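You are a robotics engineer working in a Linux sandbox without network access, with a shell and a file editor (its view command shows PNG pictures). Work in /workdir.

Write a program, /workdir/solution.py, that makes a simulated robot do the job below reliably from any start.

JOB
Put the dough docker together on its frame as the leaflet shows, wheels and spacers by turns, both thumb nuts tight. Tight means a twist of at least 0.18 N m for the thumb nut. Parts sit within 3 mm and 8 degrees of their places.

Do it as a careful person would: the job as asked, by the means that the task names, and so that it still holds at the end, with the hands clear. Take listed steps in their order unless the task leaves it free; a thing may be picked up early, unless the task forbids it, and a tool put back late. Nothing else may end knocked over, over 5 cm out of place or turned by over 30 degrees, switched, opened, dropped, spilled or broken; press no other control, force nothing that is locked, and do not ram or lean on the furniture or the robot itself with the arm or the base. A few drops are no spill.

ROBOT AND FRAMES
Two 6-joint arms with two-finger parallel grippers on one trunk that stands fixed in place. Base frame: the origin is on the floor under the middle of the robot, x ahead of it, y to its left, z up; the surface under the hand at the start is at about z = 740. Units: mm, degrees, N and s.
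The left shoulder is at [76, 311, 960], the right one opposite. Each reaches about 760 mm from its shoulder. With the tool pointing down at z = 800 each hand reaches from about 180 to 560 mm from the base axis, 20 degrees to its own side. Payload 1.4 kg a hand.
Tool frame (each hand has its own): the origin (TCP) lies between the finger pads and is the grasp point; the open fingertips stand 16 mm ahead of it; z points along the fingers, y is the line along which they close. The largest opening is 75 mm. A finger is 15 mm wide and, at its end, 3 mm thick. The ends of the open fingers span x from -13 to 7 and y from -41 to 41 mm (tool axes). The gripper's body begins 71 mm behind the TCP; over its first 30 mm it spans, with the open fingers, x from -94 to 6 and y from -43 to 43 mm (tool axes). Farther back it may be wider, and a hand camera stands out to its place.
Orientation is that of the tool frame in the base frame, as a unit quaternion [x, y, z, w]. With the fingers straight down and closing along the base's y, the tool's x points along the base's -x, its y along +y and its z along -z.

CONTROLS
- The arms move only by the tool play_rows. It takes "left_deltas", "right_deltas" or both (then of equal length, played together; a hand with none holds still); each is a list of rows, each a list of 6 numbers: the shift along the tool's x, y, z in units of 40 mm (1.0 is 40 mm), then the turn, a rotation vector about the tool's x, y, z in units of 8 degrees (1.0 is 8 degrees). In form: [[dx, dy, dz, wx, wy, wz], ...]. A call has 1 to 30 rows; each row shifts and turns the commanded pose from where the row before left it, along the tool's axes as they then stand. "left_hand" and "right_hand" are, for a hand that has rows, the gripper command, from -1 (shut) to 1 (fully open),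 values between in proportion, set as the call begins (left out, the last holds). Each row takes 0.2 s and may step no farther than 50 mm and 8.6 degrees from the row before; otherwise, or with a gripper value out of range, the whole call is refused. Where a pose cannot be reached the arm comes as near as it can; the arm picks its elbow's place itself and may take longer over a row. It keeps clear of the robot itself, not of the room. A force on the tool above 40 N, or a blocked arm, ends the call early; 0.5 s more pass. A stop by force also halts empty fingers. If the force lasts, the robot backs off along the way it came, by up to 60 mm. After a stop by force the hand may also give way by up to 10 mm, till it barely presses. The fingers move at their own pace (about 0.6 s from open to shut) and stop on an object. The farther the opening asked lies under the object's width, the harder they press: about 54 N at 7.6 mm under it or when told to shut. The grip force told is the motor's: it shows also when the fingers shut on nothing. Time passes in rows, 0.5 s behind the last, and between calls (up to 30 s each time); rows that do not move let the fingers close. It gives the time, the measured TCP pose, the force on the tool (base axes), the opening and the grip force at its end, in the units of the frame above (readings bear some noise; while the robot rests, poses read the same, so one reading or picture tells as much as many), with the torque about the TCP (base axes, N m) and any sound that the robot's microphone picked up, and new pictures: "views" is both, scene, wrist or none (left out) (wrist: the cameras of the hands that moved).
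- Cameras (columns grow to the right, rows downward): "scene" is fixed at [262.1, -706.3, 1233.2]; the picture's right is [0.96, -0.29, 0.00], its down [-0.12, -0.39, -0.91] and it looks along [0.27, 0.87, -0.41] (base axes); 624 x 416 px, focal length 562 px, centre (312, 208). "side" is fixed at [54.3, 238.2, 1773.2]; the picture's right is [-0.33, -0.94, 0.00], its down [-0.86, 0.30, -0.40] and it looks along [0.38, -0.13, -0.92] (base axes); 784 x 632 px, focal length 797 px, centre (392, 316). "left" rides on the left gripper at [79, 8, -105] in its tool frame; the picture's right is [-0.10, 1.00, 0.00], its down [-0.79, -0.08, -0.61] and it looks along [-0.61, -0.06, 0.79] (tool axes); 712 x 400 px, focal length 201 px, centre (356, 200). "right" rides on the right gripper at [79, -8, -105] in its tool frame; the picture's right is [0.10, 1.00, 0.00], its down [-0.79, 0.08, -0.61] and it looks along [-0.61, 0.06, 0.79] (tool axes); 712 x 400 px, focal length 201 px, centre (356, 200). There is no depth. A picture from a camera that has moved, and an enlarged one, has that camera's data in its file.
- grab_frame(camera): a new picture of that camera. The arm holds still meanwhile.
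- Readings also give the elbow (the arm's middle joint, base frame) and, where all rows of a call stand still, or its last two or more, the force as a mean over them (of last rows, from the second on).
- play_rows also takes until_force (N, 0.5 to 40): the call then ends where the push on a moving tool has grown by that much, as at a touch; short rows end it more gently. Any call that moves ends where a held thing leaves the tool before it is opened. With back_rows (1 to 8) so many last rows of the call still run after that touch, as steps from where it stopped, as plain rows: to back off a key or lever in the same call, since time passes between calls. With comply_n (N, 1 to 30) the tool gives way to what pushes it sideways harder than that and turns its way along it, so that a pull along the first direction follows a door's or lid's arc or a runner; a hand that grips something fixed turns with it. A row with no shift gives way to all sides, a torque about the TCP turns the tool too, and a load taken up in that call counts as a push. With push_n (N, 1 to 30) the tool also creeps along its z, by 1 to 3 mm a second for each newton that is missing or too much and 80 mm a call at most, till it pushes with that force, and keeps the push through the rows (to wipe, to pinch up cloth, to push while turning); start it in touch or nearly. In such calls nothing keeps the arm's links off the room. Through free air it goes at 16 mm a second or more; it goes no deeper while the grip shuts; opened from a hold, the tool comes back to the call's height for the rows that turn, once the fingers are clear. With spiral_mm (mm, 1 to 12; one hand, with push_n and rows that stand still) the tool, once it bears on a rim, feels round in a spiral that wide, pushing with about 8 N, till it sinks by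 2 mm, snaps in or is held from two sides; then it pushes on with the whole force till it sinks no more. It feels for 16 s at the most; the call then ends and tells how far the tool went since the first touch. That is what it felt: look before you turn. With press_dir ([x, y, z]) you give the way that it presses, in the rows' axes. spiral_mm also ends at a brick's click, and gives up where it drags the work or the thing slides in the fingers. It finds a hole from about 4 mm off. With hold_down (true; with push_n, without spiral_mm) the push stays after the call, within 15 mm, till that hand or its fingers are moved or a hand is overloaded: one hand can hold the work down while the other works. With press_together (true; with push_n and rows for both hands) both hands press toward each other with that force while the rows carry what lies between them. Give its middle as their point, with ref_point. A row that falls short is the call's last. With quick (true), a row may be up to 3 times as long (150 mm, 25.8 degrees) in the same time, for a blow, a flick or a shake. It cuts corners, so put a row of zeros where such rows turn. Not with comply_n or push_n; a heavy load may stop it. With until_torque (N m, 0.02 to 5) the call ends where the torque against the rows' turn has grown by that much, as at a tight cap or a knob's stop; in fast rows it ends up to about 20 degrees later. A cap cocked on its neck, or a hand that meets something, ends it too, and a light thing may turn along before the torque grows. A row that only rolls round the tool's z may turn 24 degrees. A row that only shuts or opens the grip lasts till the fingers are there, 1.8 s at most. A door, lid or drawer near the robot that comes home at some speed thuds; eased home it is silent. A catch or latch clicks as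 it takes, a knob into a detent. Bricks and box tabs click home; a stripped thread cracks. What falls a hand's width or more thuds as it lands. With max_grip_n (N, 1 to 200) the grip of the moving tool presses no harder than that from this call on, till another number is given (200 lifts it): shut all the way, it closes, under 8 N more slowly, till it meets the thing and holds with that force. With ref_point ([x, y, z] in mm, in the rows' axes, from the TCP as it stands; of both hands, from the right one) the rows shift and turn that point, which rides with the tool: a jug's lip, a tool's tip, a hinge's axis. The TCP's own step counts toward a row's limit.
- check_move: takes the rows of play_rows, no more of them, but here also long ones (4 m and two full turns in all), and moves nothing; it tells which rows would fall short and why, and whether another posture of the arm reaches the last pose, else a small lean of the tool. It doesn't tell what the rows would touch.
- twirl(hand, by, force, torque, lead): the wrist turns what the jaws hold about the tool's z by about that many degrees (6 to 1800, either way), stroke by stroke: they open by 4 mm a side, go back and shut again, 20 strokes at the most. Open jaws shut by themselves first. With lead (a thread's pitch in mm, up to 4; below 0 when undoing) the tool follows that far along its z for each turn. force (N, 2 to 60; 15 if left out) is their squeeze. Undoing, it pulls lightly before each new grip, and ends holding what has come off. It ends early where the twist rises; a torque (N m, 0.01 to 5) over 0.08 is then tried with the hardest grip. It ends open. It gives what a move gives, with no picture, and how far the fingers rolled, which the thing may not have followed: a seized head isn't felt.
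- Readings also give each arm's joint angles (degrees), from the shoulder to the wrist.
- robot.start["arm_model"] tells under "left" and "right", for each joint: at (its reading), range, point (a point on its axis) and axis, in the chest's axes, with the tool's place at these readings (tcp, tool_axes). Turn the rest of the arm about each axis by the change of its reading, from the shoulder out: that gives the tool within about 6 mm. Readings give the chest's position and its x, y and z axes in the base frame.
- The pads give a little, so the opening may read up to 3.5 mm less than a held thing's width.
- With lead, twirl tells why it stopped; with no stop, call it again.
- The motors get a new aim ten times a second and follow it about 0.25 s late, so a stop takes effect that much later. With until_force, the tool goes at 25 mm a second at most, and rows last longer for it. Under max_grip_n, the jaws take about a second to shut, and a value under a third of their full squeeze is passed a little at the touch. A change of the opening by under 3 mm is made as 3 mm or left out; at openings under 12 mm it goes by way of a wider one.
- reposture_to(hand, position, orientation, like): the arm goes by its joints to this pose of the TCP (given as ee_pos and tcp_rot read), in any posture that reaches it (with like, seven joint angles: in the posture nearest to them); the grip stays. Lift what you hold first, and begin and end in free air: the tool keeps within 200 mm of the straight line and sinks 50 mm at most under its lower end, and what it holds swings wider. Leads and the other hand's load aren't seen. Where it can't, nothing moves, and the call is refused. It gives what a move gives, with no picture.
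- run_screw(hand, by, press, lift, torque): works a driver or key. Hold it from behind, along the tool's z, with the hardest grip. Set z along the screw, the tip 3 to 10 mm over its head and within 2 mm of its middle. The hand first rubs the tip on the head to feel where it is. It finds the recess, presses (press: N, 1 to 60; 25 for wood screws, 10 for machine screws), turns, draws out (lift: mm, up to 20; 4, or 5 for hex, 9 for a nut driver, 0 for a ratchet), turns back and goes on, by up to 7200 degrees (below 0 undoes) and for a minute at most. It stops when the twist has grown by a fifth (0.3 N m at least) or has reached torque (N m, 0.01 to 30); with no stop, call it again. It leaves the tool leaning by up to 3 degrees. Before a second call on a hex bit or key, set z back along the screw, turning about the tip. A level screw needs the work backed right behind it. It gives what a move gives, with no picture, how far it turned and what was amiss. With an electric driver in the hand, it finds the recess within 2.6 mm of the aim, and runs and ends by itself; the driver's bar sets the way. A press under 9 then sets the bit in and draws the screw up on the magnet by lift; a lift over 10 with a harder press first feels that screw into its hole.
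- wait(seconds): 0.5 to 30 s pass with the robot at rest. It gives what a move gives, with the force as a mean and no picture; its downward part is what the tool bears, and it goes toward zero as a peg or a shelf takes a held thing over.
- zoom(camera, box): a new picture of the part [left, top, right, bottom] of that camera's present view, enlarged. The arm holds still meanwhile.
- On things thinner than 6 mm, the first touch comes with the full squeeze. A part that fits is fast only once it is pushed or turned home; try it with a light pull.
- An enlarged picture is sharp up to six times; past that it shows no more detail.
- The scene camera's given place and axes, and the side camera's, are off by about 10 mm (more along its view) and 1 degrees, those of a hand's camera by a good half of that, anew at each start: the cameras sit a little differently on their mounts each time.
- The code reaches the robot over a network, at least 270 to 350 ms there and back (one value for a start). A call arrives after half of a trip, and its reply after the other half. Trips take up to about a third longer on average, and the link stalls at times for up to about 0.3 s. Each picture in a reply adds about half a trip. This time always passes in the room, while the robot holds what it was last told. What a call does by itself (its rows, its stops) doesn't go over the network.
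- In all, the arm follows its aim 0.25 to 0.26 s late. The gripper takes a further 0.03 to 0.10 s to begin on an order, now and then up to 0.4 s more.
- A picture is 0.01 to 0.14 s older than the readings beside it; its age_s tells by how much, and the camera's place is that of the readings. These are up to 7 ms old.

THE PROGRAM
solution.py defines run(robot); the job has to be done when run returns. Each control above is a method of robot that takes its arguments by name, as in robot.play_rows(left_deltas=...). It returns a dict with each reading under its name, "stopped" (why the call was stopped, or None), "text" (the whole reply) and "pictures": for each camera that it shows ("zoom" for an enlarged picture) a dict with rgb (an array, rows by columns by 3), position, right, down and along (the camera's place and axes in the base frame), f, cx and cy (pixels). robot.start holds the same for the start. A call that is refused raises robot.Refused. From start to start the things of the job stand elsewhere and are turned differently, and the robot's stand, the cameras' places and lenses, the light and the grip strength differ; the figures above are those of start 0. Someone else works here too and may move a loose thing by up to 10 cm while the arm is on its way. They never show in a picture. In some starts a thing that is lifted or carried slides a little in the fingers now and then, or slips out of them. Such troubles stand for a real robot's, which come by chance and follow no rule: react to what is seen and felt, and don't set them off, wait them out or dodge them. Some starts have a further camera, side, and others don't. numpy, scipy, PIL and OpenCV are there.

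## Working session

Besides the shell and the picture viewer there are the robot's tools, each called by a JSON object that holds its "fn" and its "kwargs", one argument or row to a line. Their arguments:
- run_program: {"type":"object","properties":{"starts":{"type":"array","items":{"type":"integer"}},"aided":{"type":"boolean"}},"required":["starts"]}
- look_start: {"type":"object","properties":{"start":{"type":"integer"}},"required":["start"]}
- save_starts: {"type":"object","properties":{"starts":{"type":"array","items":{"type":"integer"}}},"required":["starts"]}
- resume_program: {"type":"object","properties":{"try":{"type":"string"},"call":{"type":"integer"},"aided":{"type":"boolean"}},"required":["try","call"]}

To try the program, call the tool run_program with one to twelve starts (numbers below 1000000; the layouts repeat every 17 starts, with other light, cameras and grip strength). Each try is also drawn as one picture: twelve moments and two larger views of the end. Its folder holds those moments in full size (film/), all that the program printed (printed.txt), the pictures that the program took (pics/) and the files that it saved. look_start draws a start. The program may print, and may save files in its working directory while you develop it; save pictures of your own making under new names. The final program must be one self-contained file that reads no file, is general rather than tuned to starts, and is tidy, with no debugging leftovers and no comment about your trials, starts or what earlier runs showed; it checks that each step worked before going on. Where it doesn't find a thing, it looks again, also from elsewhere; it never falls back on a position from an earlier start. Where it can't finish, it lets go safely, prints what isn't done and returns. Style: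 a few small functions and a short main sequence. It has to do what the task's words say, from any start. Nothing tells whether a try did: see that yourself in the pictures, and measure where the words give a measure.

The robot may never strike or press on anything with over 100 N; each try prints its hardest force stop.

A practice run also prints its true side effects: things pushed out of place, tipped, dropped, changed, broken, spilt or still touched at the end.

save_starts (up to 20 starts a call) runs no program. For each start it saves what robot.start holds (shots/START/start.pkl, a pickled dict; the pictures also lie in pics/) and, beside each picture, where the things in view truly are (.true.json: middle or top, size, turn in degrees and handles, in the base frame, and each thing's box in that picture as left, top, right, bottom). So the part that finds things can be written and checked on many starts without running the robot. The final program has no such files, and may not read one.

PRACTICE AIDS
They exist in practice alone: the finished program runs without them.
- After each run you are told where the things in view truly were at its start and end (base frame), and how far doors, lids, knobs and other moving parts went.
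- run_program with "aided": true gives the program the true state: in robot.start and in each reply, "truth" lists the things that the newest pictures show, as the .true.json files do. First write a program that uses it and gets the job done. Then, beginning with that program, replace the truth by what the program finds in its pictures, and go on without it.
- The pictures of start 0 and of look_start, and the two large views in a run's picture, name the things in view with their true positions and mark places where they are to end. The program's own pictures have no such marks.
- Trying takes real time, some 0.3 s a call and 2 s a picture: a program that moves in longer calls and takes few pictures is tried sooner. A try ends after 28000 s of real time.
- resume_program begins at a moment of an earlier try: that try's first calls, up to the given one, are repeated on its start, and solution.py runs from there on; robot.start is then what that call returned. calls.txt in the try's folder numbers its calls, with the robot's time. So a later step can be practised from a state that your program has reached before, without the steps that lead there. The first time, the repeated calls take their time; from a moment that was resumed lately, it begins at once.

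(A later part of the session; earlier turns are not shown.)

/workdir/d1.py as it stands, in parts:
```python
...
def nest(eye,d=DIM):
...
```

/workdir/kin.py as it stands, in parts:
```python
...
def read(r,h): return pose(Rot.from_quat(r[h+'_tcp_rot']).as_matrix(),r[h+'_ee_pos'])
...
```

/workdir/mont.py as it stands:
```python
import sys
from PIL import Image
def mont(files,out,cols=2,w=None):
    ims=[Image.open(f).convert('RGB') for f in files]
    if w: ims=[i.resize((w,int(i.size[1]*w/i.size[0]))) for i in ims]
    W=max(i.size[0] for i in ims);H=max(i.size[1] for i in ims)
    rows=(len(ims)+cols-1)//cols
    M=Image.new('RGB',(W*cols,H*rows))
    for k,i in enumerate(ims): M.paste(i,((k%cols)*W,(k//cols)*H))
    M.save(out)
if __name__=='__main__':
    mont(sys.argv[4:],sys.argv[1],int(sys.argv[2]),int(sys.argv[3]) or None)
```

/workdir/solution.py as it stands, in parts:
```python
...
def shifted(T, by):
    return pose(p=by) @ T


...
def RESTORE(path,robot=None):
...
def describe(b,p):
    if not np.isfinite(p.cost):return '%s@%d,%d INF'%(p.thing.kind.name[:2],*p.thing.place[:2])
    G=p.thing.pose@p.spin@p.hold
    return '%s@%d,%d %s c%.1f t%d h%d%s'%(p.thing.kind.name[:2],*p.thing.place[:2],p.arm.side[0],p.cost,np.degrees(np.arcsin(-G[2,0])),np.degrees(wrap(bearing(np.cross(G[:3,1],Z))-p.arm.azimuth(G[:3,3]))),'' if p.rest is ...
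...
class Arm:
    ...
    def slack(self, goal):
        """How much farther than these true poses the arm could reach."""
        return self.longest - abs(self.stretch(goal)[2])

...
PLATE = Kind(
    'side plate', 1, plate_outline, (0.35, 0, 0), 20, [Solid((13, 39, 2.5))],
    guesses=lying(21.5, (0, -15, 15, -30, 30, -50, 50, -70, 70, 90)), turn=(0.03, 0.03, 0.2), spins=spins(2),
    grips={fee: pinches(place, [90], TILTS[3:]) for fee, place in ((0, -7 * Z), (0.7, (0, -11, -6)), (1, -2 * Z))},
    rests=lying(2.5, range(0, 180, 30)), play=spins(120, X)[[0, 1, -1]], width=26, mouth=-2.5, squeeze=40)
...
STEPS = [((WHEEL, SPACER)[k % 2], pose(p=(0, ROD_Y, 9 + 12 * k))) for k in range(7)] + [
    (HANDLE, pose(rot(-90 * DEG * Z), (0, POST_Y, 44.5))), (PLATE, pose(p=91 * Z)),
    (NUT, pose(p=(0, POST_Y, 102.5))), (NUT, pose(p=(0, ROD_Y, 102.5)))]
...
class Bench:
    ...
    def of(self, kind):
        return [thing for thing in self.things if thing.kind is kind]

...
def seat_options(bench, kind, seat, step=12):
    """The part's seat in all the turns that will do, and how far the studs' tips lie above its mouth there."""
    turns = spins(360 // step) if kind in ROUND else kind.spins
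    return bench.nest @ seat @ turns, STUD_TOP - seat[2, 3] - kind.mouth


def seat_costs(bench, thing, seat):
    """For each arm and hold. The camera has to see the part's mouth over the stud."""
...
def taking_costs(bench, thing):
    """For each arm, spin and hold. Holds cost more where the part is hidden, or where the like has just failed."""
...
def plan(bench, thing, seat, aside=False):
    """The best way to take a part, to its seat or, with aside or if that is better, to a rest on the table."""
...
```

View /workdir/runs/030_start60/film.png

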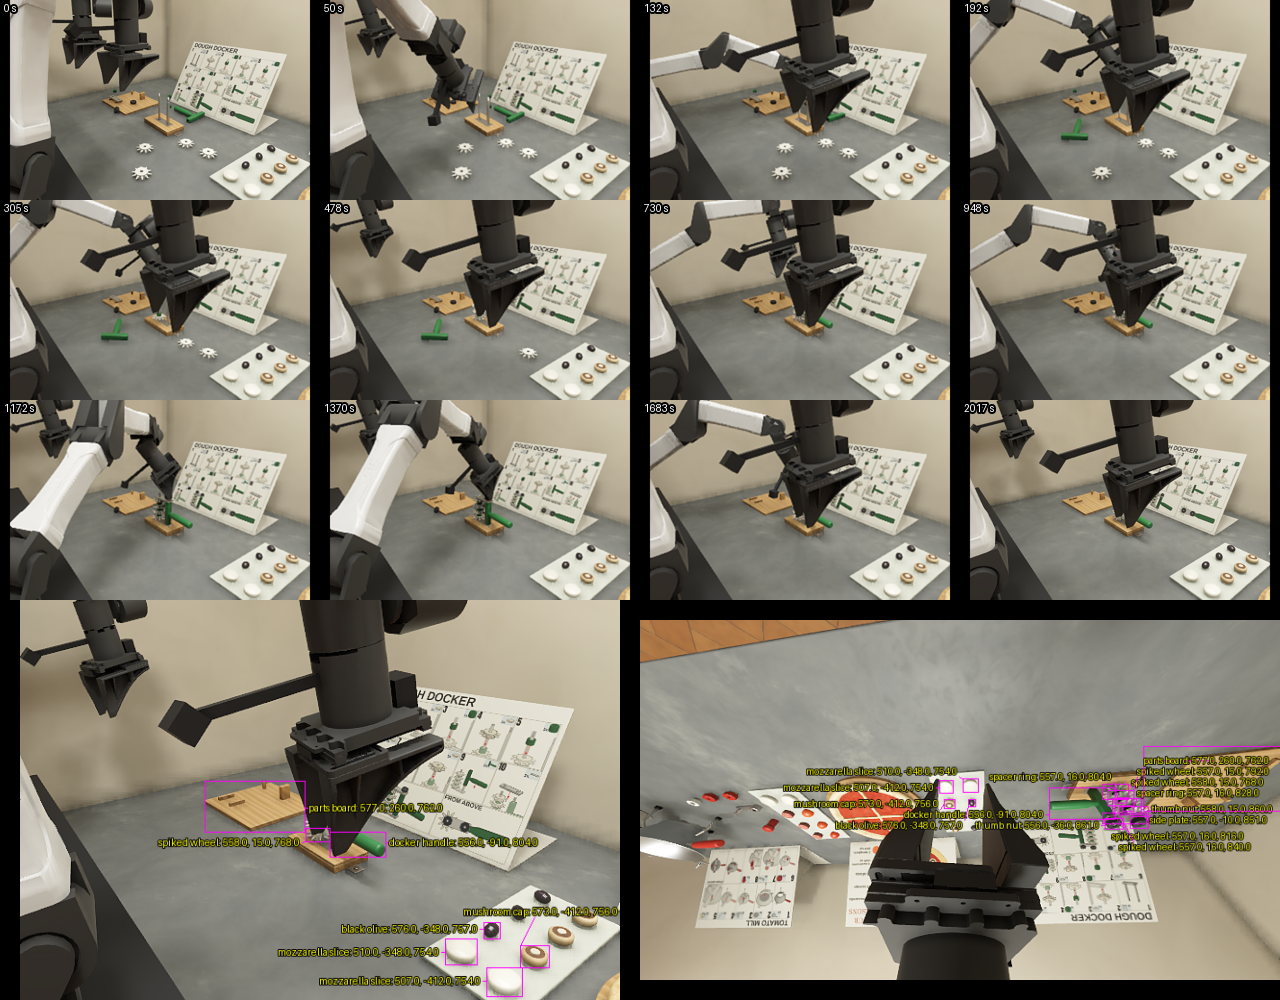

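```bash
cd /workdir && L=runs/030_start55/log.txt; n=$(grep -n "SEATED handle" $L | head -1 | cut -d: -f1); m=$(grep -n "SEATED side" $L | head -1 | cut -d: -f1); sed -n "${n},${m}p" $L | cut -c1-150; echo; L=runs/030_start60/log.txt; n=$(grep -n "SEATED handle" $L | head -1 | cut -d: -f1); m=$(grep -n "SEATED side" $L | head -1 | cut -d: -f1); sed -n "${n},${m}p" $L | cut -c1-150; ls runs/030_start55/ | grep -E "side|tips" | tail -50 | head -32 | tr '\n' ' '; ls runs/030_start60/ | grep -E "side" | tr '\n' ' '
```

```text
SEATED handle t 607.50
CHECKPOINT step7 call 397 time 607.50
plan si@497,319 l c8.4 t49 h85 t 607.50
  identify side plate [497.29 320.  ] 1.00 [494.41 319.69 758.87]
  neighbour board 0.90 [-2.77 -2.25 -2.61]
  approach [-2.88 -0.31  1.89] 2.01 cost inf
plan si@494,319 l c11.4 t51 h83 t 617.20
  identify side plate [494.41 319.69] 1.00 [494.31 319.45 759.52]
  neighbour board 0.85 [-0.12 -0.4  -4.47]
  approach [-0.1  -0.24 -0.98] 0.04 cost 1.40
  measure side plate 0.93 [-0.5  -1.78 -0.63] [-0.15  0.01 -0.08]
  at hold [-0.15 -0.61  0.55]
  width 24.80
  measure side plate 0.87 [-0.81 -1.82 -0.56] [0.02 0.3  0.04]
  descent cost 1.57 gap 1 heading -87.33
  measure side plate 0.96 [-1.39  0.74 -0.59] [ 0.05 -0.24  0.09]
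  sight 0.42 [ 8.08 -1.87  2.59] [ 0.34 -0.05  0.24] error [-1.38  2.37  7.98] miss [-1.28  1.97 -7.96] 
TROUBLE the frame is not to be seen in its nest
plan si@493,314 l c13.9 t50 h83 t 661.90
  identify side plate [493.22 314.83] 0.99 [493.7  314.32 759.69]
  neighbour board 0.89 [ 0.36 -1.8  -4.28]
  approach [ 0.48 -0.5  -1.43] 1.38 cost 2.11
  measure side plate 0.94 [-0.73 -1.47 -0.43] [-0.13  0.08 -0.04]
  at hold [ 0.29 -1.03  0.86]
  width 24.80
  measure side plate 0.88 [ 0.1  -0.3  -0.17] [0.03 0.32 0.05]
  descent cost 1.63 gap 1 heading -87.68
  measure side plate 0.98 [-1.48  0.55 -1.38] [ 0.3  -0.4  -0.13]
  sight 0.42 [11.98 -5.67  2.9 ] [-0.07  0.04 -0.18] error [-0.34  2.66  8.71] miss [-0.29  2.22 -7.19] 
TROUBLE the frame is not to be seen in its nest
plan si@491,311 l c15.9 t25 h83 ->380,-2 y0 T0 t 704.70
  identify side plate [491.58 311.93] 1.00 [492.3  315.34 757.86]
  neighbour board 0.96 [ 0.82  3.81 -6.02]
  approach [ 0.72  3.41 -5.31] 0.81 cost 0.71
  measure side plate 0.98 [-0.37  0.13  0.23] [-0.2   0.15  0.09]
  at hold [-0.55  0.21  1.32]
  width 24.80
  measure side plate 0.97 [-0.74  0.29  0.8 ] [ 0.32 -0.51 -0.4 ]
  measure side plate 0.96 [-0.27 -0.35 -0.05] [0.27 0.3  0.25]
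plan si@382,-1 r c9.8 t47 h48 t 742.10
  identify side plate [382.22  -1.56] 0.99 [384.91   2.78 743.43]
  approach [2.69 4.35 0.72] 0.64 cost 0.99
  measure side plate 0.94 [ 0.12 -1.31  0.24] [-0.28  0.17 -0.  ]
  at hold [ 0.27 -1.35  0.2 ]
  width 24.80
  measure side plate 0.92 [-0.26 -2.65 -0.91] [-0.14  0.41 -0.29]
  descent cost 1.54 gap 1 heading 92.57
  measure side plate 0.97 [0.27 0.16 0.87] [ 0.14 -0.13 -0.04]
  sight 0.82 [4.36 0.17 2.99] [ 0.61  0.18 -1.13] error [-5.42  0.28  9.03] miss [-0.77  0.61 -3.83] 
  sight 0.84 [4.36 0.1  3.01] [ 0.64  0.13 -1.09] error [-5.42  0.36  8.91] miss [-0.78  0.6  -3.93] 
  measure side plate 0.85 [-0.86  0.97  0.21] [0.04 0.1  0.05]
  sight 0.82 [ 4.78 -1.07  2.79] [ 0.65  0.08 -1.2 ] error [-1.15  0.71  4.15] miss [-0.61 -0.36  0.02] 
  measure side plate 0.89 [-1.22 -0.03 -1.37] [ 0.02  0.17 -0.02]
  sight 0.82 [ 4.69 -1.33  2.64] [ 0.6   0.1  -1.16] error [0.19 0.34 3.79] miss [ 0.2   0.13 -0.26] 
  peck [-0.51 -0.92 -6.09]
  before [ -0.06  -0.71 -12.09]
  lower 13 0 [  0.01  -0.59 -13.36] [1.0, -0.2, -0.5]
  measure side plate 0.90 [-1.    1.72  0.94] [ 0.24 -0.07  0.03]
  sight 0.73 [ 3.73 -1.36  2.75] [ 0.69  0.09 -1.2 ] error [ -0.19   0.19 -10.32] miss [-0.78 -0.26 -3.04] 
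  before [ -0.19   0.19 -10.32]
  lower 13 1 [ -0.09  -0.21 -14.28] [0.9, 0.0, -0.5]
  before [  0.67  -0.87 -10.28]
  lower 13 2 [  1.06  -1.05 -14.37] [2.5, -0.3, 1.4]
  before [ -1.38   0.66 -12.01]
  lower 13 3 [  0.21   0.53 -14.26] [2.4, -0.1, 1.2]
  before [ -0.68   0.17 -11.03]
  lower 13 4 [ -0.28  -0.21 -16.51] [0.6, 0.6, -0.8]
  down 18.00 [ -0.2   -0.15 -19.15] [-8.4, -1.9, -1.7]
  sight 0.68 [ 2.71 -2.44  2.27] [ 0.66  0.11 -1.17] miss [-0.85 -0.35 -0.4 ] 
  measure side plate 0.90 [ 0.11  0.66 -0.01] [-3.21 -0.05  0.04]
  found [ 0.12  0.66 -0.  ] 19.02 for 19.00 3.21
SEATED side plate t 807.20

SEATED handle t 672.40
CHECKPOINT step7 call 408 time 672.40
plan si@514,306 l c4.6 t50 h-88 t 672.40
  identify side plate [514.98 306.27] 1.00 [509.71 304.59 757.73]
  neighbour board 0.76 [-4.01 -3.12 -5.64]
  approach [-5.27 -1.68 -2.8 ] 2.40 cost 1.53
  measure side plate 0.96 [ 0.01 -0.1   0.  ] [-0.06 -0.3  -0.05]
  at hold [-0.1  -1.04 -0.3 ]
  width 25.40
  measure side plate 0.59 [0.58 1.55 3.58] [-9.24 -0.08 -1.41]
TROUBLE the side plate is not where it should be
plan si@507,305 l c6.0 t47 h93 t 698.20
  identify side plate [507.47 305.37] 0.98 [508.11 304.34 760.8 ]
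  neighbour board 0.76 [ 1.48  2.21 -2.38]
  approach [ 0.65 -1.04  2.35] 1.63 cost 1.84
  measure side plate 0.92 [ 0.27 -0.92 -0.08] [-0.11 -0.02  0.02]
  at hold [ 0.19 -0.08  0.96]
  width 25.20
  measure side plate 0.85 [-0.42 -0.38  1.42] [-0.13 -0.46 -0.19]
  descent cost 1.44 gap 1 heading -89.82
  measure side plate 0.94 [ 0.31 -2.09 -0.73] [ 0.3  -0.23 -0.59]
  sight 0.79 [ 1.04 -1.33 -0.01] [-0.49  0.86 -0.4 ] error [-3.03  2.68  9.65] miss [-1.89  2.56 -5.61] 
  sight 0.87 [ 1.03 -1.61 -0.14] [-0.42  0.77 -0.48] error [-3.01  2.86  9.78] miss [-1.88  2.46 -5.61] 
  measure side plate 0.93 [ 0.   -0.29  0.21] [-0.14  0.31 -0.01]
  sight 0.85 [ 1.64  0.03 -0.67] [-0.33  0.78 -0.49] error [ 0.79 -0.99  9.61] miss [1.56 0.08 5.07] 
  measure side plate 0.61 [-1.26  5.92 -3.23] [ 0.26 -0.58 -1.26]
TROUBLE the side plate is not where it should be
plan si@506,300 l c7.8 t50 h-89 t 758.80
  identify side plate [506.96 300.48] 0.98 [504.96 299.61 757.14]
  neighbour board 0.78 [-1.73 -2.07 -6.28]
  approach [-2.   -0.87 -4.55] 0.90 cost 2.08
  measure side plate 0.96 [0.26 1.82 1.  ] [-0.34 -0.08 -0.  ]
  at hold [0.23 0.15 0.06]
  width 25.40
  measure side plate 0.93 [-0.09  1.54 -0.81] [-0.25 -0.5   0.17]
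  descent cost 1.15 gap 1 heading -90.48
  measure side plate 0.98 [-0.36 -0.86  0.13] [-0.08  0.18 -0.13]
  sight 0.82 [ 1.65  0.44 -0.64] [-0.42  0.84 -0.4 ] error [-5.31 -0.63 14.14] miss [-3.22 -0.33 -2.36] 
  sight 0.83 [ 1.64  0.51 -0.65] [-0.35  0.73 -0.39] error [-5.27 -0.68 14.17] miss [-3.22 -0.33 -2.36] 
  measure side plate 0.96 [-0.1   0.16 -0.1 ] [0.03 0.04 0.05]
  sight 0.77 [ 1.96  0.94 -1.14] [-0.39  0.72 -0.43] error [1.19 1.2  4.37] miss [ 1.86  0.9  -0.14] 
  measure side plate 0.88 [ 0.36 -0.12  0.1 ] [-0.04 -0.07 -0.36]
  sight 0.70 [ 1.74  0.23 -0.79] [-0.34  0.73 -0.47] error [1.68 1.88 1.6 ] miss [ 1.35  0.63 -2.03] 
  measure side plate 0.91 [-0.59  0.11 -0.65] [-0.07 -0.03  0.12]
  sight 0.72 [ 0.53 -1.36 -0.55] [-0.35  0.74 -0.43] error [0.92 2.03 2.91] miss [ 0.06 -0.5  -0.89] 
  measure side plate 0.85 [-0.67 -0.03  0.63] [-0.07 -0.1  -0.12]
  sight 0.79 [ 0.46 -1.25 -0.71] [-0.33  0.71 -0.45] error [-1.05 -0.09  3.68] miss [-0.86 -1.26 -0.52] 
  peck [1.11 0.33 0.  ]
  measure side plate 0.94 [ 0.26 -0.35 -0.48] [-0.11 -0.1  -0.23]
  sight 0.74 [ 1.01 -1.18 -0.51] [-0.36  0.72 -0.41] error [-0.36 -1.22  5.39] miss [ 0.12 -1.43  1.66] 
  measure side plate 0.68 [ 4.68 -4.34 -0.24] [ 0.31  0.16 -0.38]
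  sight 0.76 [ 1.15 -0.56 -0.98] [-0.3   0.75 -0.46] error [ 5.01 -5.44  7.36] miss [ 0.4  -1.16  3.25] 
  measure side plate 0.92 [-3.65 -0.86  0.55] [ 0.05 -0.13 -0.71]
  sight 0.78 [ 1.45  0.98 -0.93] [-0.31  0.75 -0.39] error [-3.49 -2.53  5.43] miss [ 0.58 -0.49  1.57] 
  measure side plate 0.92 [-0.48 -0.02 -0.26] [-0.03  0.07  0.34]
  sight 0.72 [ 1.42  0.81 -1.18] [-0.31  0.76 -0.4 ] error [-0.63  0.96  0.81] miss [-0.27  0.46 -3.4 ] 
  peck [-0.66  0.39 -0.92]
  measure side plate 0.87 [-1.78  4.87 -1.57] [-0.41 -0.25 -0.05]
  sight 0.76 [ 0.72 -1.   -1.12] [-0.3   0.74 -0.31] error [-0.64  6.65  3.78] miss [-0.37 -0.78 -0.59] 
  measure side plate 0.96 [ 0.64 -5.06 -0.23] [0.3  0.11 0.68]
  sight 0.77 [ 0.76 -1.29 -0.9 ] [-0.29  0.71 -0.33] error [-0.7  -4.41  2.17] miss [-0.88 -0.52 -1.19] 
  measure side plate 0.91 [ 0.05 -0.02 -0.27] [-0.07 -0.03 -0.08]
  sight 0.77 [ 1.92  1.02 -1.01] [-0.31  0.72 -0.38] error [-0.88 -2.06  3.78] miss [ 0.49 -0.5  -0.31] 
  measure side plate 0.94 [ 0.29 -0.06  0.03] [-0.01 -0.05 -0.09]
  sight 0.72 [ 2.06  0.69 -0.97] [-0.33  0.74 -0.39] error [0.28 0.5  3.8 ] miss [ 0.55 -0.33 -0.14] 
  peck [ 1.04 -0.29  0.3 ]
  measure side plate 0.87 [ 0.72 -0.1  -0.1 ] [-0.24 -0.08 -1.02]
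  sight 0.75 [ 1.73  0.58 -0.48] [-0.34  0.76 -0.37] error [0.05 0.68 1.27] miss [-0.81 -0.2  -2.21] 
  peck [ 1.81 -1.23 -0.39]
  measure side plate 0.87 [0.39 0.05 0.16] [-0.03 -0.01 -0.12]
  sight 0.78 [ 0.52 -1.2  -0.62] [-0.3   0.69 -0.38] error [1.81 1.69 3.92] miss [ 0.69 -0.78 -0.23] 
  measure side plate 0.94 [ 0.39 -0.35 -0.07] [ 0.01 -0.17  0.1 ]
  sight 0.77 [ 0.56 -1.55 -0.8 ] [-0.33  0.68 -0.4 ] error [ 0.04 -0.16  1.13] miss [ 0.25 -0.94 -3.01] 
  peck [ 2.12 -0.71  0.59]
  measure side plate 0.83 [-0.15 -0.   -0.07] [-0.02  0.05 -0.42]
  sight 0.76 [ 0.46 -1.17 -1.2 ] [-0.35  0.69 -0.46] error [ 0.43 -0.81  6.75] miss [ 0.46 -0.94  2.39] 
  peck [ 2.28 -0.8   0.84]
  measure side plate 0.81 [ 0.64 -0.13 -0.28] [-0.11 -0.3  -0.76]
  sight 0.74 [ 1.41  0.85 -0.78] [-0.41  0.79 -0.44] error [ 0.25 -2.68  5.95] miss [ 0.81 -0.92  2.44] 
  measure side plate 0.85 [ 0.14 -4.82  0.11] [0.24 0.4  0.79]
  sight 0.75 [ 1.4   0.67 -0.86] [-0.35  0.77 -0.42] error [-0.03 -4.05  2.39] miss [ 0.05 -0.32 -1.3 ] 
  measure side plate 0.86 [-1.3   5.77 -1.41] [-0.48 -0.34  0.71]
  sight 0.73 [ 1.56  0.9  -0.84] [-0.37  0.75 -0.42] error [-3.01  4.47  1.34] miss [-1.78 -0.69 -3.03] 
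  measure side plate 0.85 [ 1.52 -4.83 -0.18] [ 0.27 -0.25 -1.43]
  sight 0.75 [ 0.78 -0.68 -1.07] [-0.32  0.75 -0.45] error [ 1.88 -3.04  4.7 ] miss [-0.16 -0.44  0.84] 
  measure side plate 0.86 [-0.3   0.18 -0.13] [-0.05  0.11  0.37]
  sight 0.70 [ 0.36 -1.27 -1.  ] [-0.37  0.74 -0.46] error [-0.27  0.41  1.22] miss [-0.19 -1.25 -2.72] 
  peck [0.87 0.46 0.25]
  measure side plate 0.91 [-0.14  0.28 -0.12] [-0.01  0.08  0.53]
  sight 0.72 [ 0.38 -1.44 -1.06] [-0.35  0.74 -0.49] error [0.17 0.63 7.37] miss [ 0.59 -0.52  3.3 ] 
  peck [1.1  0.09 0.36]
  measure side plate 0.86 [-0.91 -4.99 -1.02] [ 0.11 -0.24  0.74]
  sight 0.71 [ 1.25  0.06 -1.08] [-0.4   0.75 -0.51] error [-0.11 -5.19  5.34] miss [0.92 0.04 1.69] 
  measure side plate 0.92 [ 0.04  0.3  -0.06] [-0.02  0.19  0.09]
  sight 0.76 [ 1.87  0.79 -0.99] [-0.38  0.78 -0.51] error [-1.93 -1.    0.31] miss [-0.99 -1.14 -3.56] 
  measure side plate 1.00 [-0.01  0.32 -0.2 ] [-0.13 -0.15 -0.27]
  sight 0.67 [ 1.54  0.57 -0.8 ] [-0.4   0.79 -0.52] error [0.6  0.37 3.61] miss [ 0.34 -0.49 -0.19] 
  peck [ 1.07 -0.24 -0.12]
  measure side plate 0.82 [ 0.96 -5.05 -0.38] [ 0.28  0.01 -0.16]
  sight 0.69 [ 0.55 -1.4  -0.95] [-0.37  0.77 -0.62] error [ 1.65 -3.56  5.33] miss [-0.01 -0.78  1.62] 
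  measure side plate 0.98 [-0.29  0.22  0.54] [-0.15 -0.01 -0.1 ]
  sight 0.73 [ 1.32  0.41 -0.7 ] [-0.32  0.8  -0.65] error [-1.43 -0.02  1.67] miss [-0.35  0.51 -2.1 ] 
  measure side plate 0.98 [0.11 0.   0.28] [-0.07 -0.04 -0.03]
  sight 0.72 [ 1.32  0.07 -0.68] [-0.37  0.82 -0.66] error [-0.11  0.02  3.55] miss [ 0.15 -1.07 -0.44] 
  peck [ 1.38 -0.   -0.43]
  measure side plate 0.96 [-0.14  0.07  0.33] [ 0.03 -0.06  0.17]
  sight 0.71 [ 1.47  0.6  -0.49] [-0.38  0.81 -0.63] error [-0.68 -1.25  4.8 ] miss [-0.33 -1.59  1.02] 
  measure side plate 0.92 [ 0.95  0.08 -0.1 ] [ 0.01 -0.1  -1.21]
  sight 0.70 [ 1.61  0.68 -0.94] [-0.39  0.8  -0.63] error [ 0.38 -0.14  4.5 ] miss [ 0.07 -0.49  0.09] 
  peck [-0.09  0.82 -7.07]
  before [ -0.51  -1.1  -11.04]
  lower 13 0 [ -0.27  -0.75 -17.58] [0.8, -0.5, 0.1]
  down 18.00 [ -0.67  -1.14 -17.9 ] [0.8, -0.2, -0.1]
  sight 0.65 [ 0.19 -0.23 -1.22] [-0.42  0.75 -0.59] miss [-0.29 -1.71  0.06] 
  measure side plate 0.76 [-0.2  -4.32  2.35] [-0.32  0.26 -0.08]
  found [-0.21 -4.34  0.  ] 16.68 for 19.00 0.41
SEATED side plate t 962.60
v151_id_side.jpg v152_m_side.jpg v153_m_side.jpg v154_m_side.jpg v155_tips.jpg v156_tips.jpg v157_m_side.jpg v158_tips.jpg v159_m_side.jpg v160_tips.jpg v161_m_side.jpg v162_tips.jpg v163_tips.jpg v164_m_side.jpg v169_tips.jpg v170_tips.jpg v172_tips.jpg v174_tips.jpg v176_tips.jpg v178_tips.jpg v180_tips.jpg v182_tips.jpg v184_tips.jpg v186_tips.jpg v187_tips.jpg v189_tips.jpg v190_tips.jpg v191_tips.jpg v193_tips.jpg v195_tips.jpg v197_tips.jpg v199_tips.jpg v015_id_side.jpg v136_id_side.jpg v137_m_side.jpg v138_m_side.jpg v139_id_side.jpg v140_m_side.jpg v141_m_side.jpg v142_m_side.jpg v145_m_side.jpg v147_m_side.jpg v148_id_side.jpg v149_m_side.jpg v150_m_side.jpg v151_m_side.jpg v154_m_side.jpg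 v156_m_side.jpg v158_m_side.jpg v160_m_side.jpg v162_m_side.jpg v164_m_side.jpg v166_m_side.jpg v168_m_side.jpg v170_m_side.jpg v172_m_side.jpg v174_m_side.jpg v176_m_side.jpg v178_m_side.jpg v180_m_side.jpg v182_m_side.jpg v184_m_side.jpg v186_m_side.jpg v188_m_side.jpg v190_m_side.jpg v192_m_side.jpg v194_m_side.jpg v196_m_side.jpg v198_m_side.jpg v200_m_side.jpg v202_m_side.jpg v204_m_side.jpg v206_m_side.jpg v208_m_side.jpg v210_m_side.jpg v212_m_side.jpg v215_m_side.jpg 
```

```bash
cd /workdir && D=runs/030_start60; python3 mont.py a.png 2 712 $D/v138_m* $D/v147_m* $D/v162_m* $D/v164_m* $D/v170_m* $D/v172_m* $D/v212_m* $D/v215_m*; ls runs/030_start55 | grep -E "^v1[3-5]" | tr '\n' ' '
```

```text
v130_m_handl.jpg v131_tips.jpg v132_m_handl.jpg v133_tips.jpg v134_tips.jpg v135_m_handl.jpg v136_id_side.jpg v137_id_side.jpg v138_m_side.jpg v139_m_side.jpg v140_m_side.jpg v141_tips.jpg v142_id_side.jpg v143_m_side.jpg v144_m_side.jpg v145_m_side.jpg v146_tips.jpg v147_id_side.jpg v148_m_side.jpg v149_m_side.jpg v150_m_side.jpg v151_id_side.jpg v152_m_side.jpg v153_m_side.jpg v154_m_side.jpg v155_tips.jpg v156_tips.jpg v157_m_side.jpg v158_tips.jpg v159_m_side.jpg 
```

View /workdir/a.png

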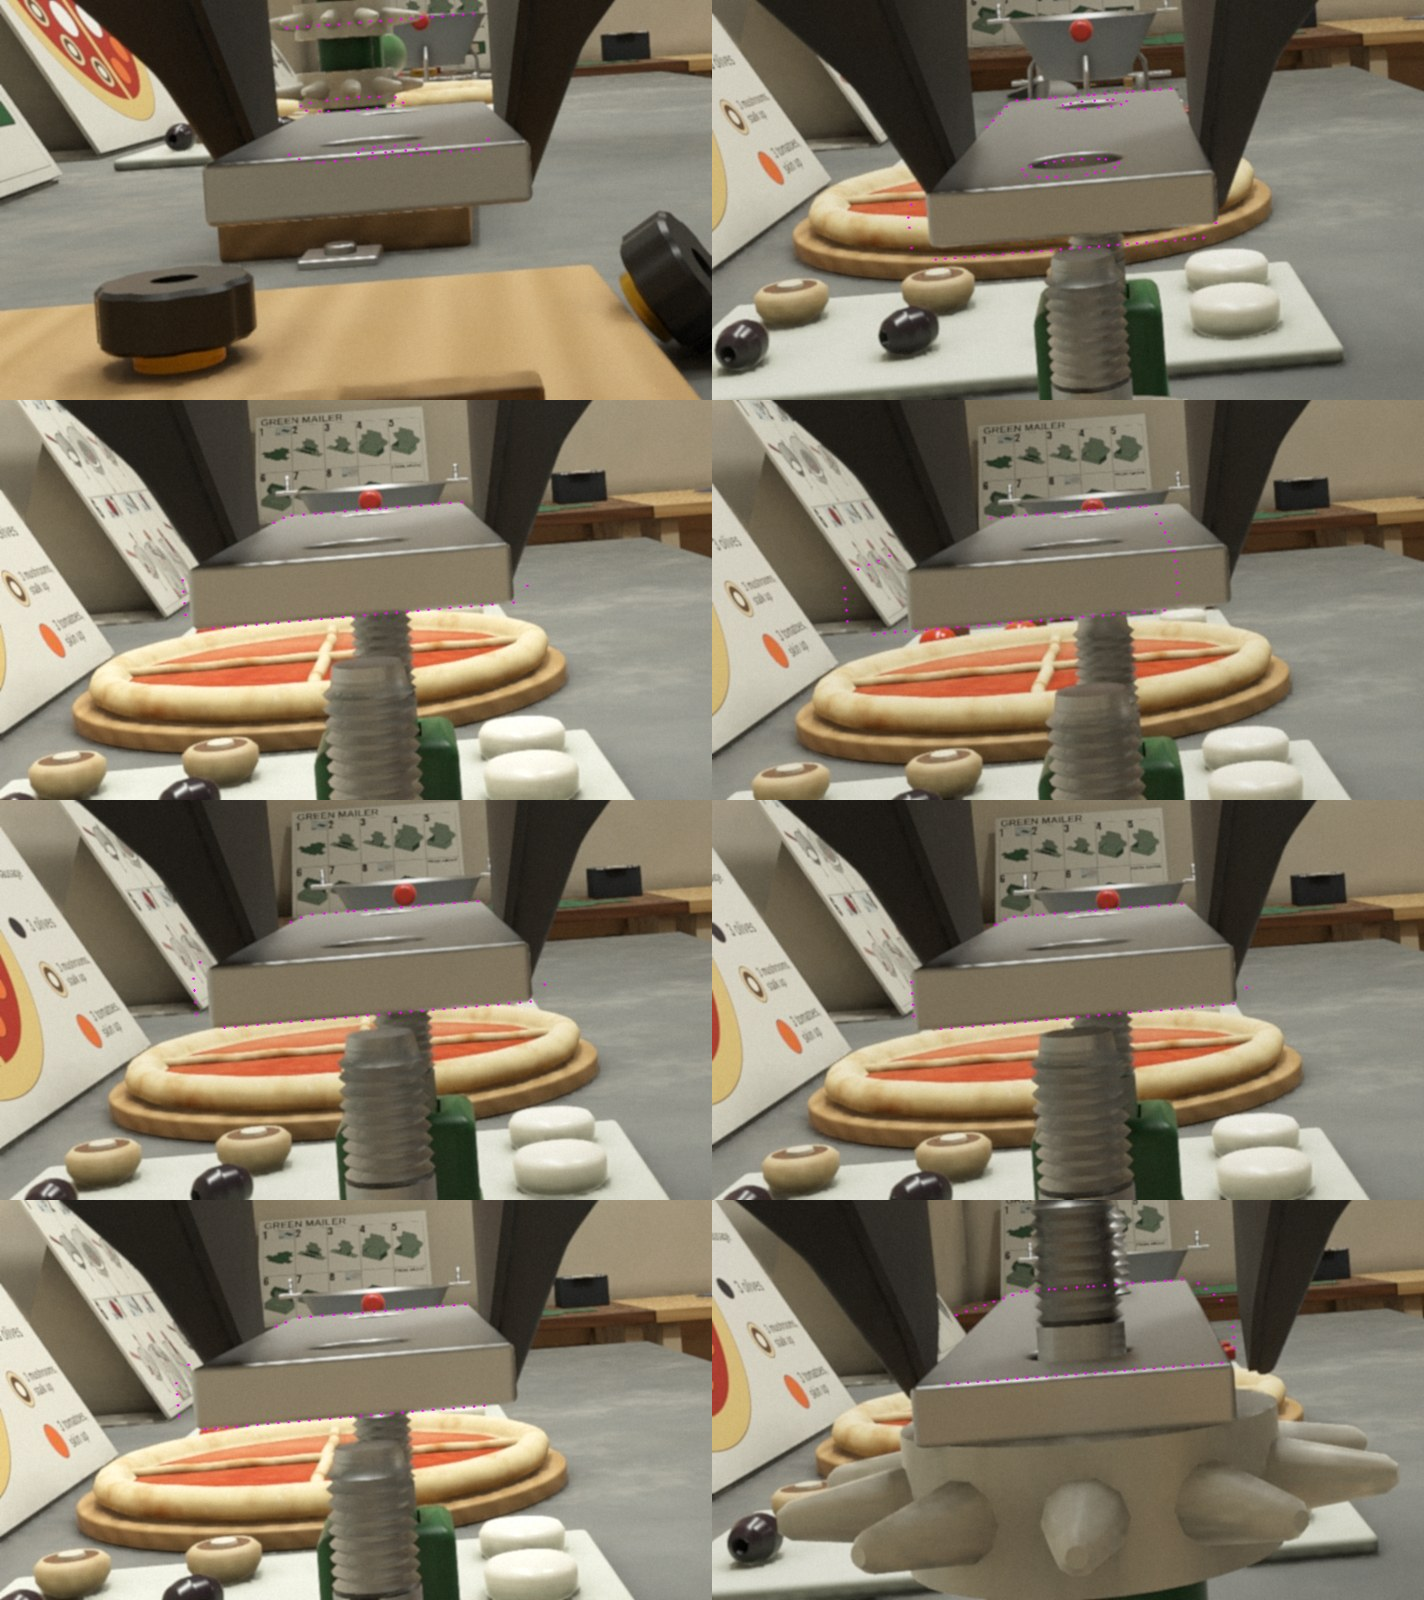

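```bash
cd /workdir && cat > t48.py <<'E'
exec(open('/workdir/solution.py').read())
import sys
np.set_printoptions(precision=1)
for s in sys.argv[1:]:
    b=RESTORE(f'runs/{s}/cp_step7.pkl');p=b.of(PLATE)[0];seat=STEPS[8][1]
    print(s,b.nest[:3,3],'tilts',np.degrees(np.arcsin(-PLATE.holds[:,2,0])).round())
    seats,depth=seat_options(b,PLATE,seat,24);tools=shifted(seats,3*Z)[:,None]@PLATE.holds
    for a in b.arms:print(a.side,'slack',a.slack(tools).max(0)[:7])
    print('seat',seat_costs(b,p,seat));print('take',taking_costs(b,p).min(1));print(describe(b,plan(b,p,seat)))
E
python3 t48.py 030_start60 030_start55 030_start62 030_start53; for d in runs/030_* runs/029_* runs/028_*; do echo -n "$(basename $d) "; grep -h "^plan si" $d/log.txt | cut -d' ' -f3-6 | tr '\n' ';'; echo " looks $(sed -n '/SEATED handle/,/SEATED side/p' $d/log.txt | grep -c 'measure side') pecks $(sed -n '/SEATED handle/,/SEATED side/p' $d/log.txt | grep -c peck)"; done; D=runs/030_start55; python3 mont.py a.png 2 712 $D/v141_t* $D/v146_t* $D/v155_t* $D/v156_t*
```

```text
030_start60 [547.8 -12.1 759. ] tilts [15. 25. 32. 38. 43. 47. 51. 15. 25. 32. 38. 43. 47. 51. 15. 25. 32. 38. 43. 47. 51.]
left slack [-53.9 -31.4 -16.   -3.1   7.5  15.9  24.2]
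right slack [-42.6 -21.9  -7.9   3.9  13.4  21.   28.4]
seat [[ inf  inf  inf  inf 11.7  4.5  3.1  inf  inf  inf  inf  8.2  3.5  3.1  inf  inf  inf  inf 13.4  4.9  2.9]
 [ inf  inf  inf 18.8  5.9  3.   3.1  inf  inf  inf 12.7  4.1  2.6  2.7  inf  inf  inf  inf  6.5  2.9  2.7]]
take [[1.  1.  1.  1.1 1.2 1.3 1.5 1.7 1.7 1.8 1.9 2.1 2.4 inf 1.7 1.7 1.7 1.8 1.9 2.  2.4]
 [inf inf inf inf inf inf inf inf inf inf inf inf inf inf inf inf inf inf inf inf inf]]
si@514,306 l c4.6 t50 h-88
030_start55 [557.4 -43.  759. ] tilts [15. 25. 32. 38. 43. 47. 51. 15. 25. 32. 38. 43. 47. 51. 15. 25. 32. 38. 43. 47. 51.]
left slack [-76.9 -51.7 -34.3 -19.6  -7.5   2.1  11.6]
right slack [-38.4 -21.4 -10.1  -0.9   6.6  12.3  17.9]
seat [[ inf  inf  inf  inf  inf  inf  7.8  inf  inf  inf  inf  inf 14.3  5.4  inf  inf  inf  inf  inf  inf  8.5]
 [ inf  inf  inf  inf 13.4  7.   4.2  inf  inf  inf  inf 11.   5.9  3.7  inf  inf  inf  inf 15.3  7.7  4.3]]
take [[1.2 1.2 1.2 1.2 1.2 1.2 3.4 2.  3.7 3.1 2.7 2.5 2.6 3.  1.7 1.7 1.7 1.7 1.8 1.8 2.1]
 [inf inf inf inf inf inf inf inf inf inf inf inf inf inf inf inf inf inf inf inf inf]]
si@497,319 l c8.4 t49 h85
030_start62 [545.3  -5.1 759. ] tilts [15. 25. 32. 38. 43. 47. 51. 15. 25. 32. 38. 43. 47. 51. 15. 25. 32. 38. 43. 47. 51.]
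left slack [-48.3 -25.6 -10.1   3.   13.7  22.2  30.6]
right slack [-44.3 -23.7  -9.6   2.1  11.6  19.1  26.6]
seat [[ inf  inf  inf  inf  5.5  2.8  2.9  inf  inf  inf 13.3  3.8  2.8  2.9  inf  inf  inf  inf  6.2  2.6  2.6]
 [ inf  inf  inf  inf  7.3  3.4  3.1  inf  inf  inf 15.9  5.1  2.7  2.8  inf  inf  inf  inf  8.2  3.4  2.8]]
take [[1.1 1.1 1.1 1.1 1.4 1.6 2.2 1.6 1.7 1.8 1.9 2.1 3.1 4.8 1.7 1.7 1.8 1.8 2.  2.3 3. ]
 [inf inf inf inf inf inf inf inf inf inf inf inf inf inf inf inf inf inf inf inf inf]]
si@487,307 l c4.4 t46 h-89
030_start53 [506.7 -60.2 759. ] tilts [15. 25. 32. 38. 43. 47. 51. 15. 25. 32. 38. 43. 47. 51. 15. 25. 32. 38. 43. 47. 51.]
left slack [-47.3 -20.9  -2.7  12.8  25.5  35.6  45.5]
right slack [13.7 32.5 45.1 55.5 63.9 70.4 76.8]
seat [[inf inf inf 6.1 2.3 2.3 2.6 inf inf inf 3.5 2.2 2.3 2.6 inf inf inf 6.9 2.1 2.  2.3]
 [7.6 2.5 1.8 1.6 1.7 2.  2.4 5.1 2.2 1.5 1.3 1.5 1.7 2.2 8.5 2.2 1.4 1.2 1.4 1.6 2.1]]
take [[1.6 1.5 1.4 1.4 1.5 1.5 inf 2.  2.  2.1 2.3 2.4 2.5 inf 1.8 1.8 1.8 1.9 1.9 2.  6.2]
 [inf inf inf inf inf inf inf inf inf inf inf inf inf inf inf inf inf inf inf inf inf]]
si@512,292 l c3.8 t43 h86
030_start51 l c2.3 t37 h80; looks 9 pecks 1
030_start53 l c3.8 t43 h86; looks 13 pecks 3
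030_start55 l c8.4 t49 h85;l c11.4 t51 h83;l c13.9 t50 h83;l c15.9 t25 h83;r c9.8 t47 h48; looks 16 pecks 1
030_start56 l c3.5 t42 h79; looks 5 pecks 1
030_start57 l c3.1 t41 h-85; looks 7 pecks 1
030_start60 l c4.6 t50 h-88;l c6.0 t47 h93;l c7.8 t50 h-89; looks 41 pecks 11
030_start61 l c3.2 t43 h87; looks 6 pecks 1
030_start62 l c4.4 t46 h-89; looks 9 pecks 1
030_start63 l c2.2 t37 h73; looks 5 pecks 1
030_start64 l c3.1 t43 h-85; looks 8 pecks 1
030_start65 l c2.8 t43 h88; looks 5 pecks 1
030_start66 l c3.6 t42 h86; looks 12 pecks 1
029_start35 l c2.9 t42 h75; looks 10 pecks 2
029_start37 l c3.5 t43 h84; looks 7 pecks 1
029_start38 l c7.7 t50 h84;l c10.5 t51 h83;l c11.3 t51 h85;l c13.8 t51 h83;l c16.3 t25 h83;r c10.2 t46 h47;r c12.1 t47 h49;r c15.8 t47 h48;l c16.3 t46 h-47;r c9.8 t46 h59;l c10.1 t50 h-40;r c12.8 t46 h58;l c10.4 t50 h-41;r c15.8 t46 h57; looks 30 pecks 0
029_start40  looks 0 pecks 0
029_start41 l c3.9 t47 h87; looks 6 pecks 1
029_start42 l c4.2 t42 h92; looks 9 pecks 1
029_start44 l c3.2 t43 h87; looks 6 pecks 1
029_start45  looks 0 pecks 0
029_start46  looks 0 pecks 0
029_start47  looks 0 pecks 0
029_start49  looks 0 pecks 0
029_start50 l c3.0 t43 h-77; looks 5 pecks 1
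028_start17 l c2.3 t37 h80; looks 13 pecks 1
028_start18 l c2.9 t42 h76; looks 7 pecks 2
028_start19 l c3.4 t43 h86; looks 5 pecks 1
028_start21 l c6.3 t50 h83;l c9.6 t48 h86;l c10.5 t32 h87;r c5.6 t47 h47;r c8.9 t46 h50; looks 46 pecks 1
028_start22 l c2.9 t43 h79; looks 5 pecks 1
028_start24 l c3.7 t47 h86; looks 29 pecks 1
028_start27  looks 0 pecks 0
028_start28 l c4.4 t47 h-89;l c4.2 t48 h68;l c4.2 t46 h-89; looks 29 pecks 1
028_start30 l c3.1 t43 h-86; looks 11 pecks 1
028_start31 l c3.0 t43 h88; looks 5 pecks 1
028_start32  looks 0 pecks 0
028_start33 r c3.1 t46 h34; looks 11 pecks 2
```

View /workdir/a.png

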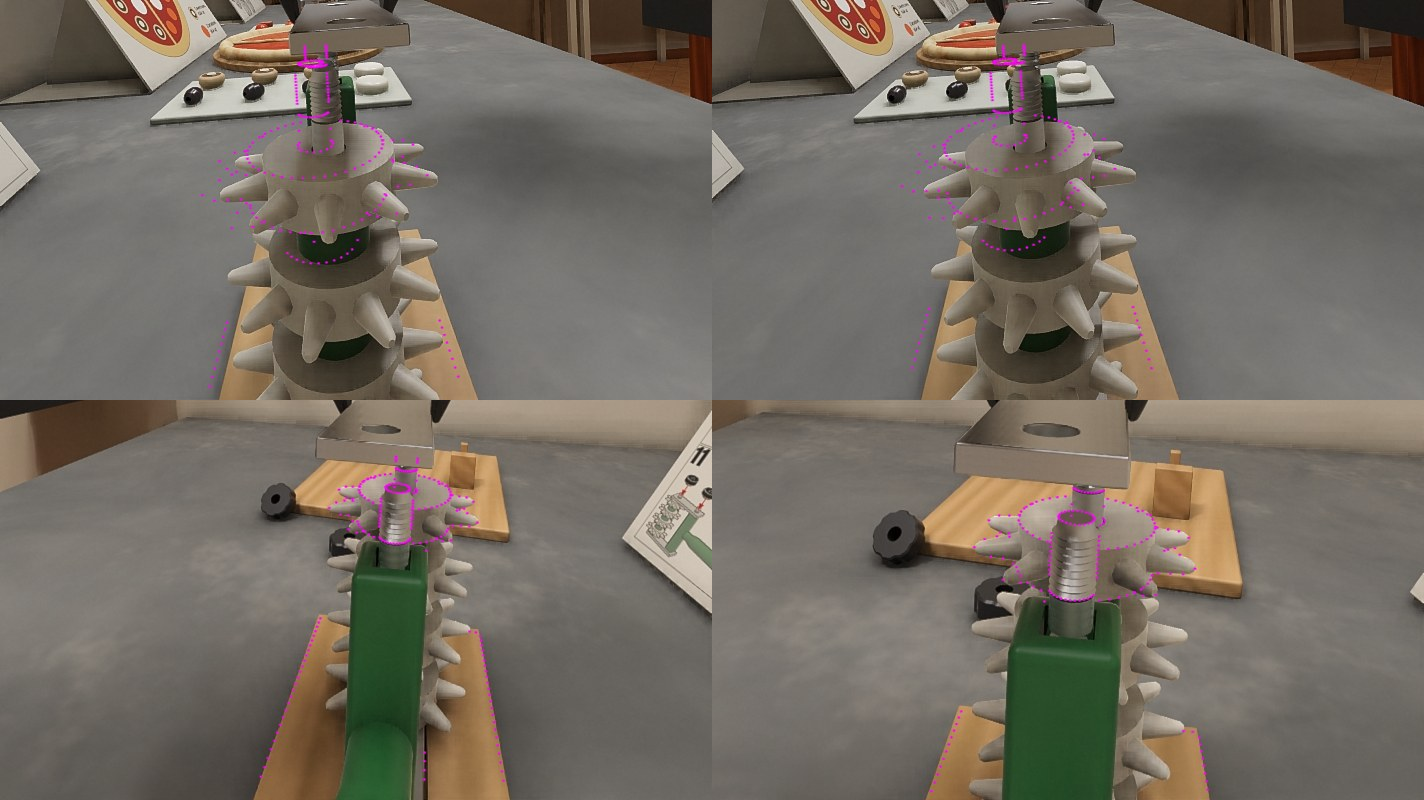

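```bash
cd /workdir && ls && wc -l src/*.py && diff -r src src_030 && echo same
```

```text
__pycache__
a.png
b.png
bias.py
build.sh
cfg.py
cp.py
d1.py
d2.py
dimfit.py
dimfit2.py
dimfit3.py
dump.py
e1.py
ed.py
ev.sh
exp1.py
exp10.py
exp11.py
exp12.py
exp13.py
exp14.py
exp15.py
exp16.py
exp2.py
exp3.py
exp4.py
exp5.py
exp6.py
exp7.py
exp8.py
exp9.py
explib.py
idset.pkl
idset.py
jl.py
jl2.py
jl3.py
kfit.py
kin.py
l.txt
lint.py
log.txt
m_scene0.png
m_scene1.png
m_side0.png
m_side1.png
meas.py
mont.py
n0.png
n11.png
n2.png
n7.png
nestfit.py
o1.txt
o2.txt
o3.txt
old
p1.txt
p2.txt
pics
plot.py
prof.py
runs
shots
solution.py
src
src_027
src_029
src_030
src_pre028
start0
stat.sh
strip.py
t10.py
t11.py
t12.py
t13.py
t14.py
t15.py
t16.py
t17.py
t18.py
t19.py
t2.py
t20.py
t21.py
t22.py
t23.py
t24.py
t3.py
t30.py
t31.py
t32.py
t33.py
t34.py
t35.py
t36.py
t37.py
t38.py
t39.py
t4.py
t40.py
t41.py
t42.py
t43.py
t44.py
t45.py
t46.py
t47.py
t48.py
t5.py
t6.py
t7.py
t8.py
t9.py
t_ik.py
tw.py
v1.py
vis.py
vmap.py
  170 src/a_geo.py
  196 src/b_fit.py
  112 src/c_models.py
  239 src/d_arm.py
   88 src/dev.py
   89 src/e_calib.py
  126 src/f_kinds.py
  228 src/g_see.py
  112 src/h_plan.py
  429 src/i_work.py
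   97 src/j_nut.py
   32 src/z_run.py
 1918 total
same
```

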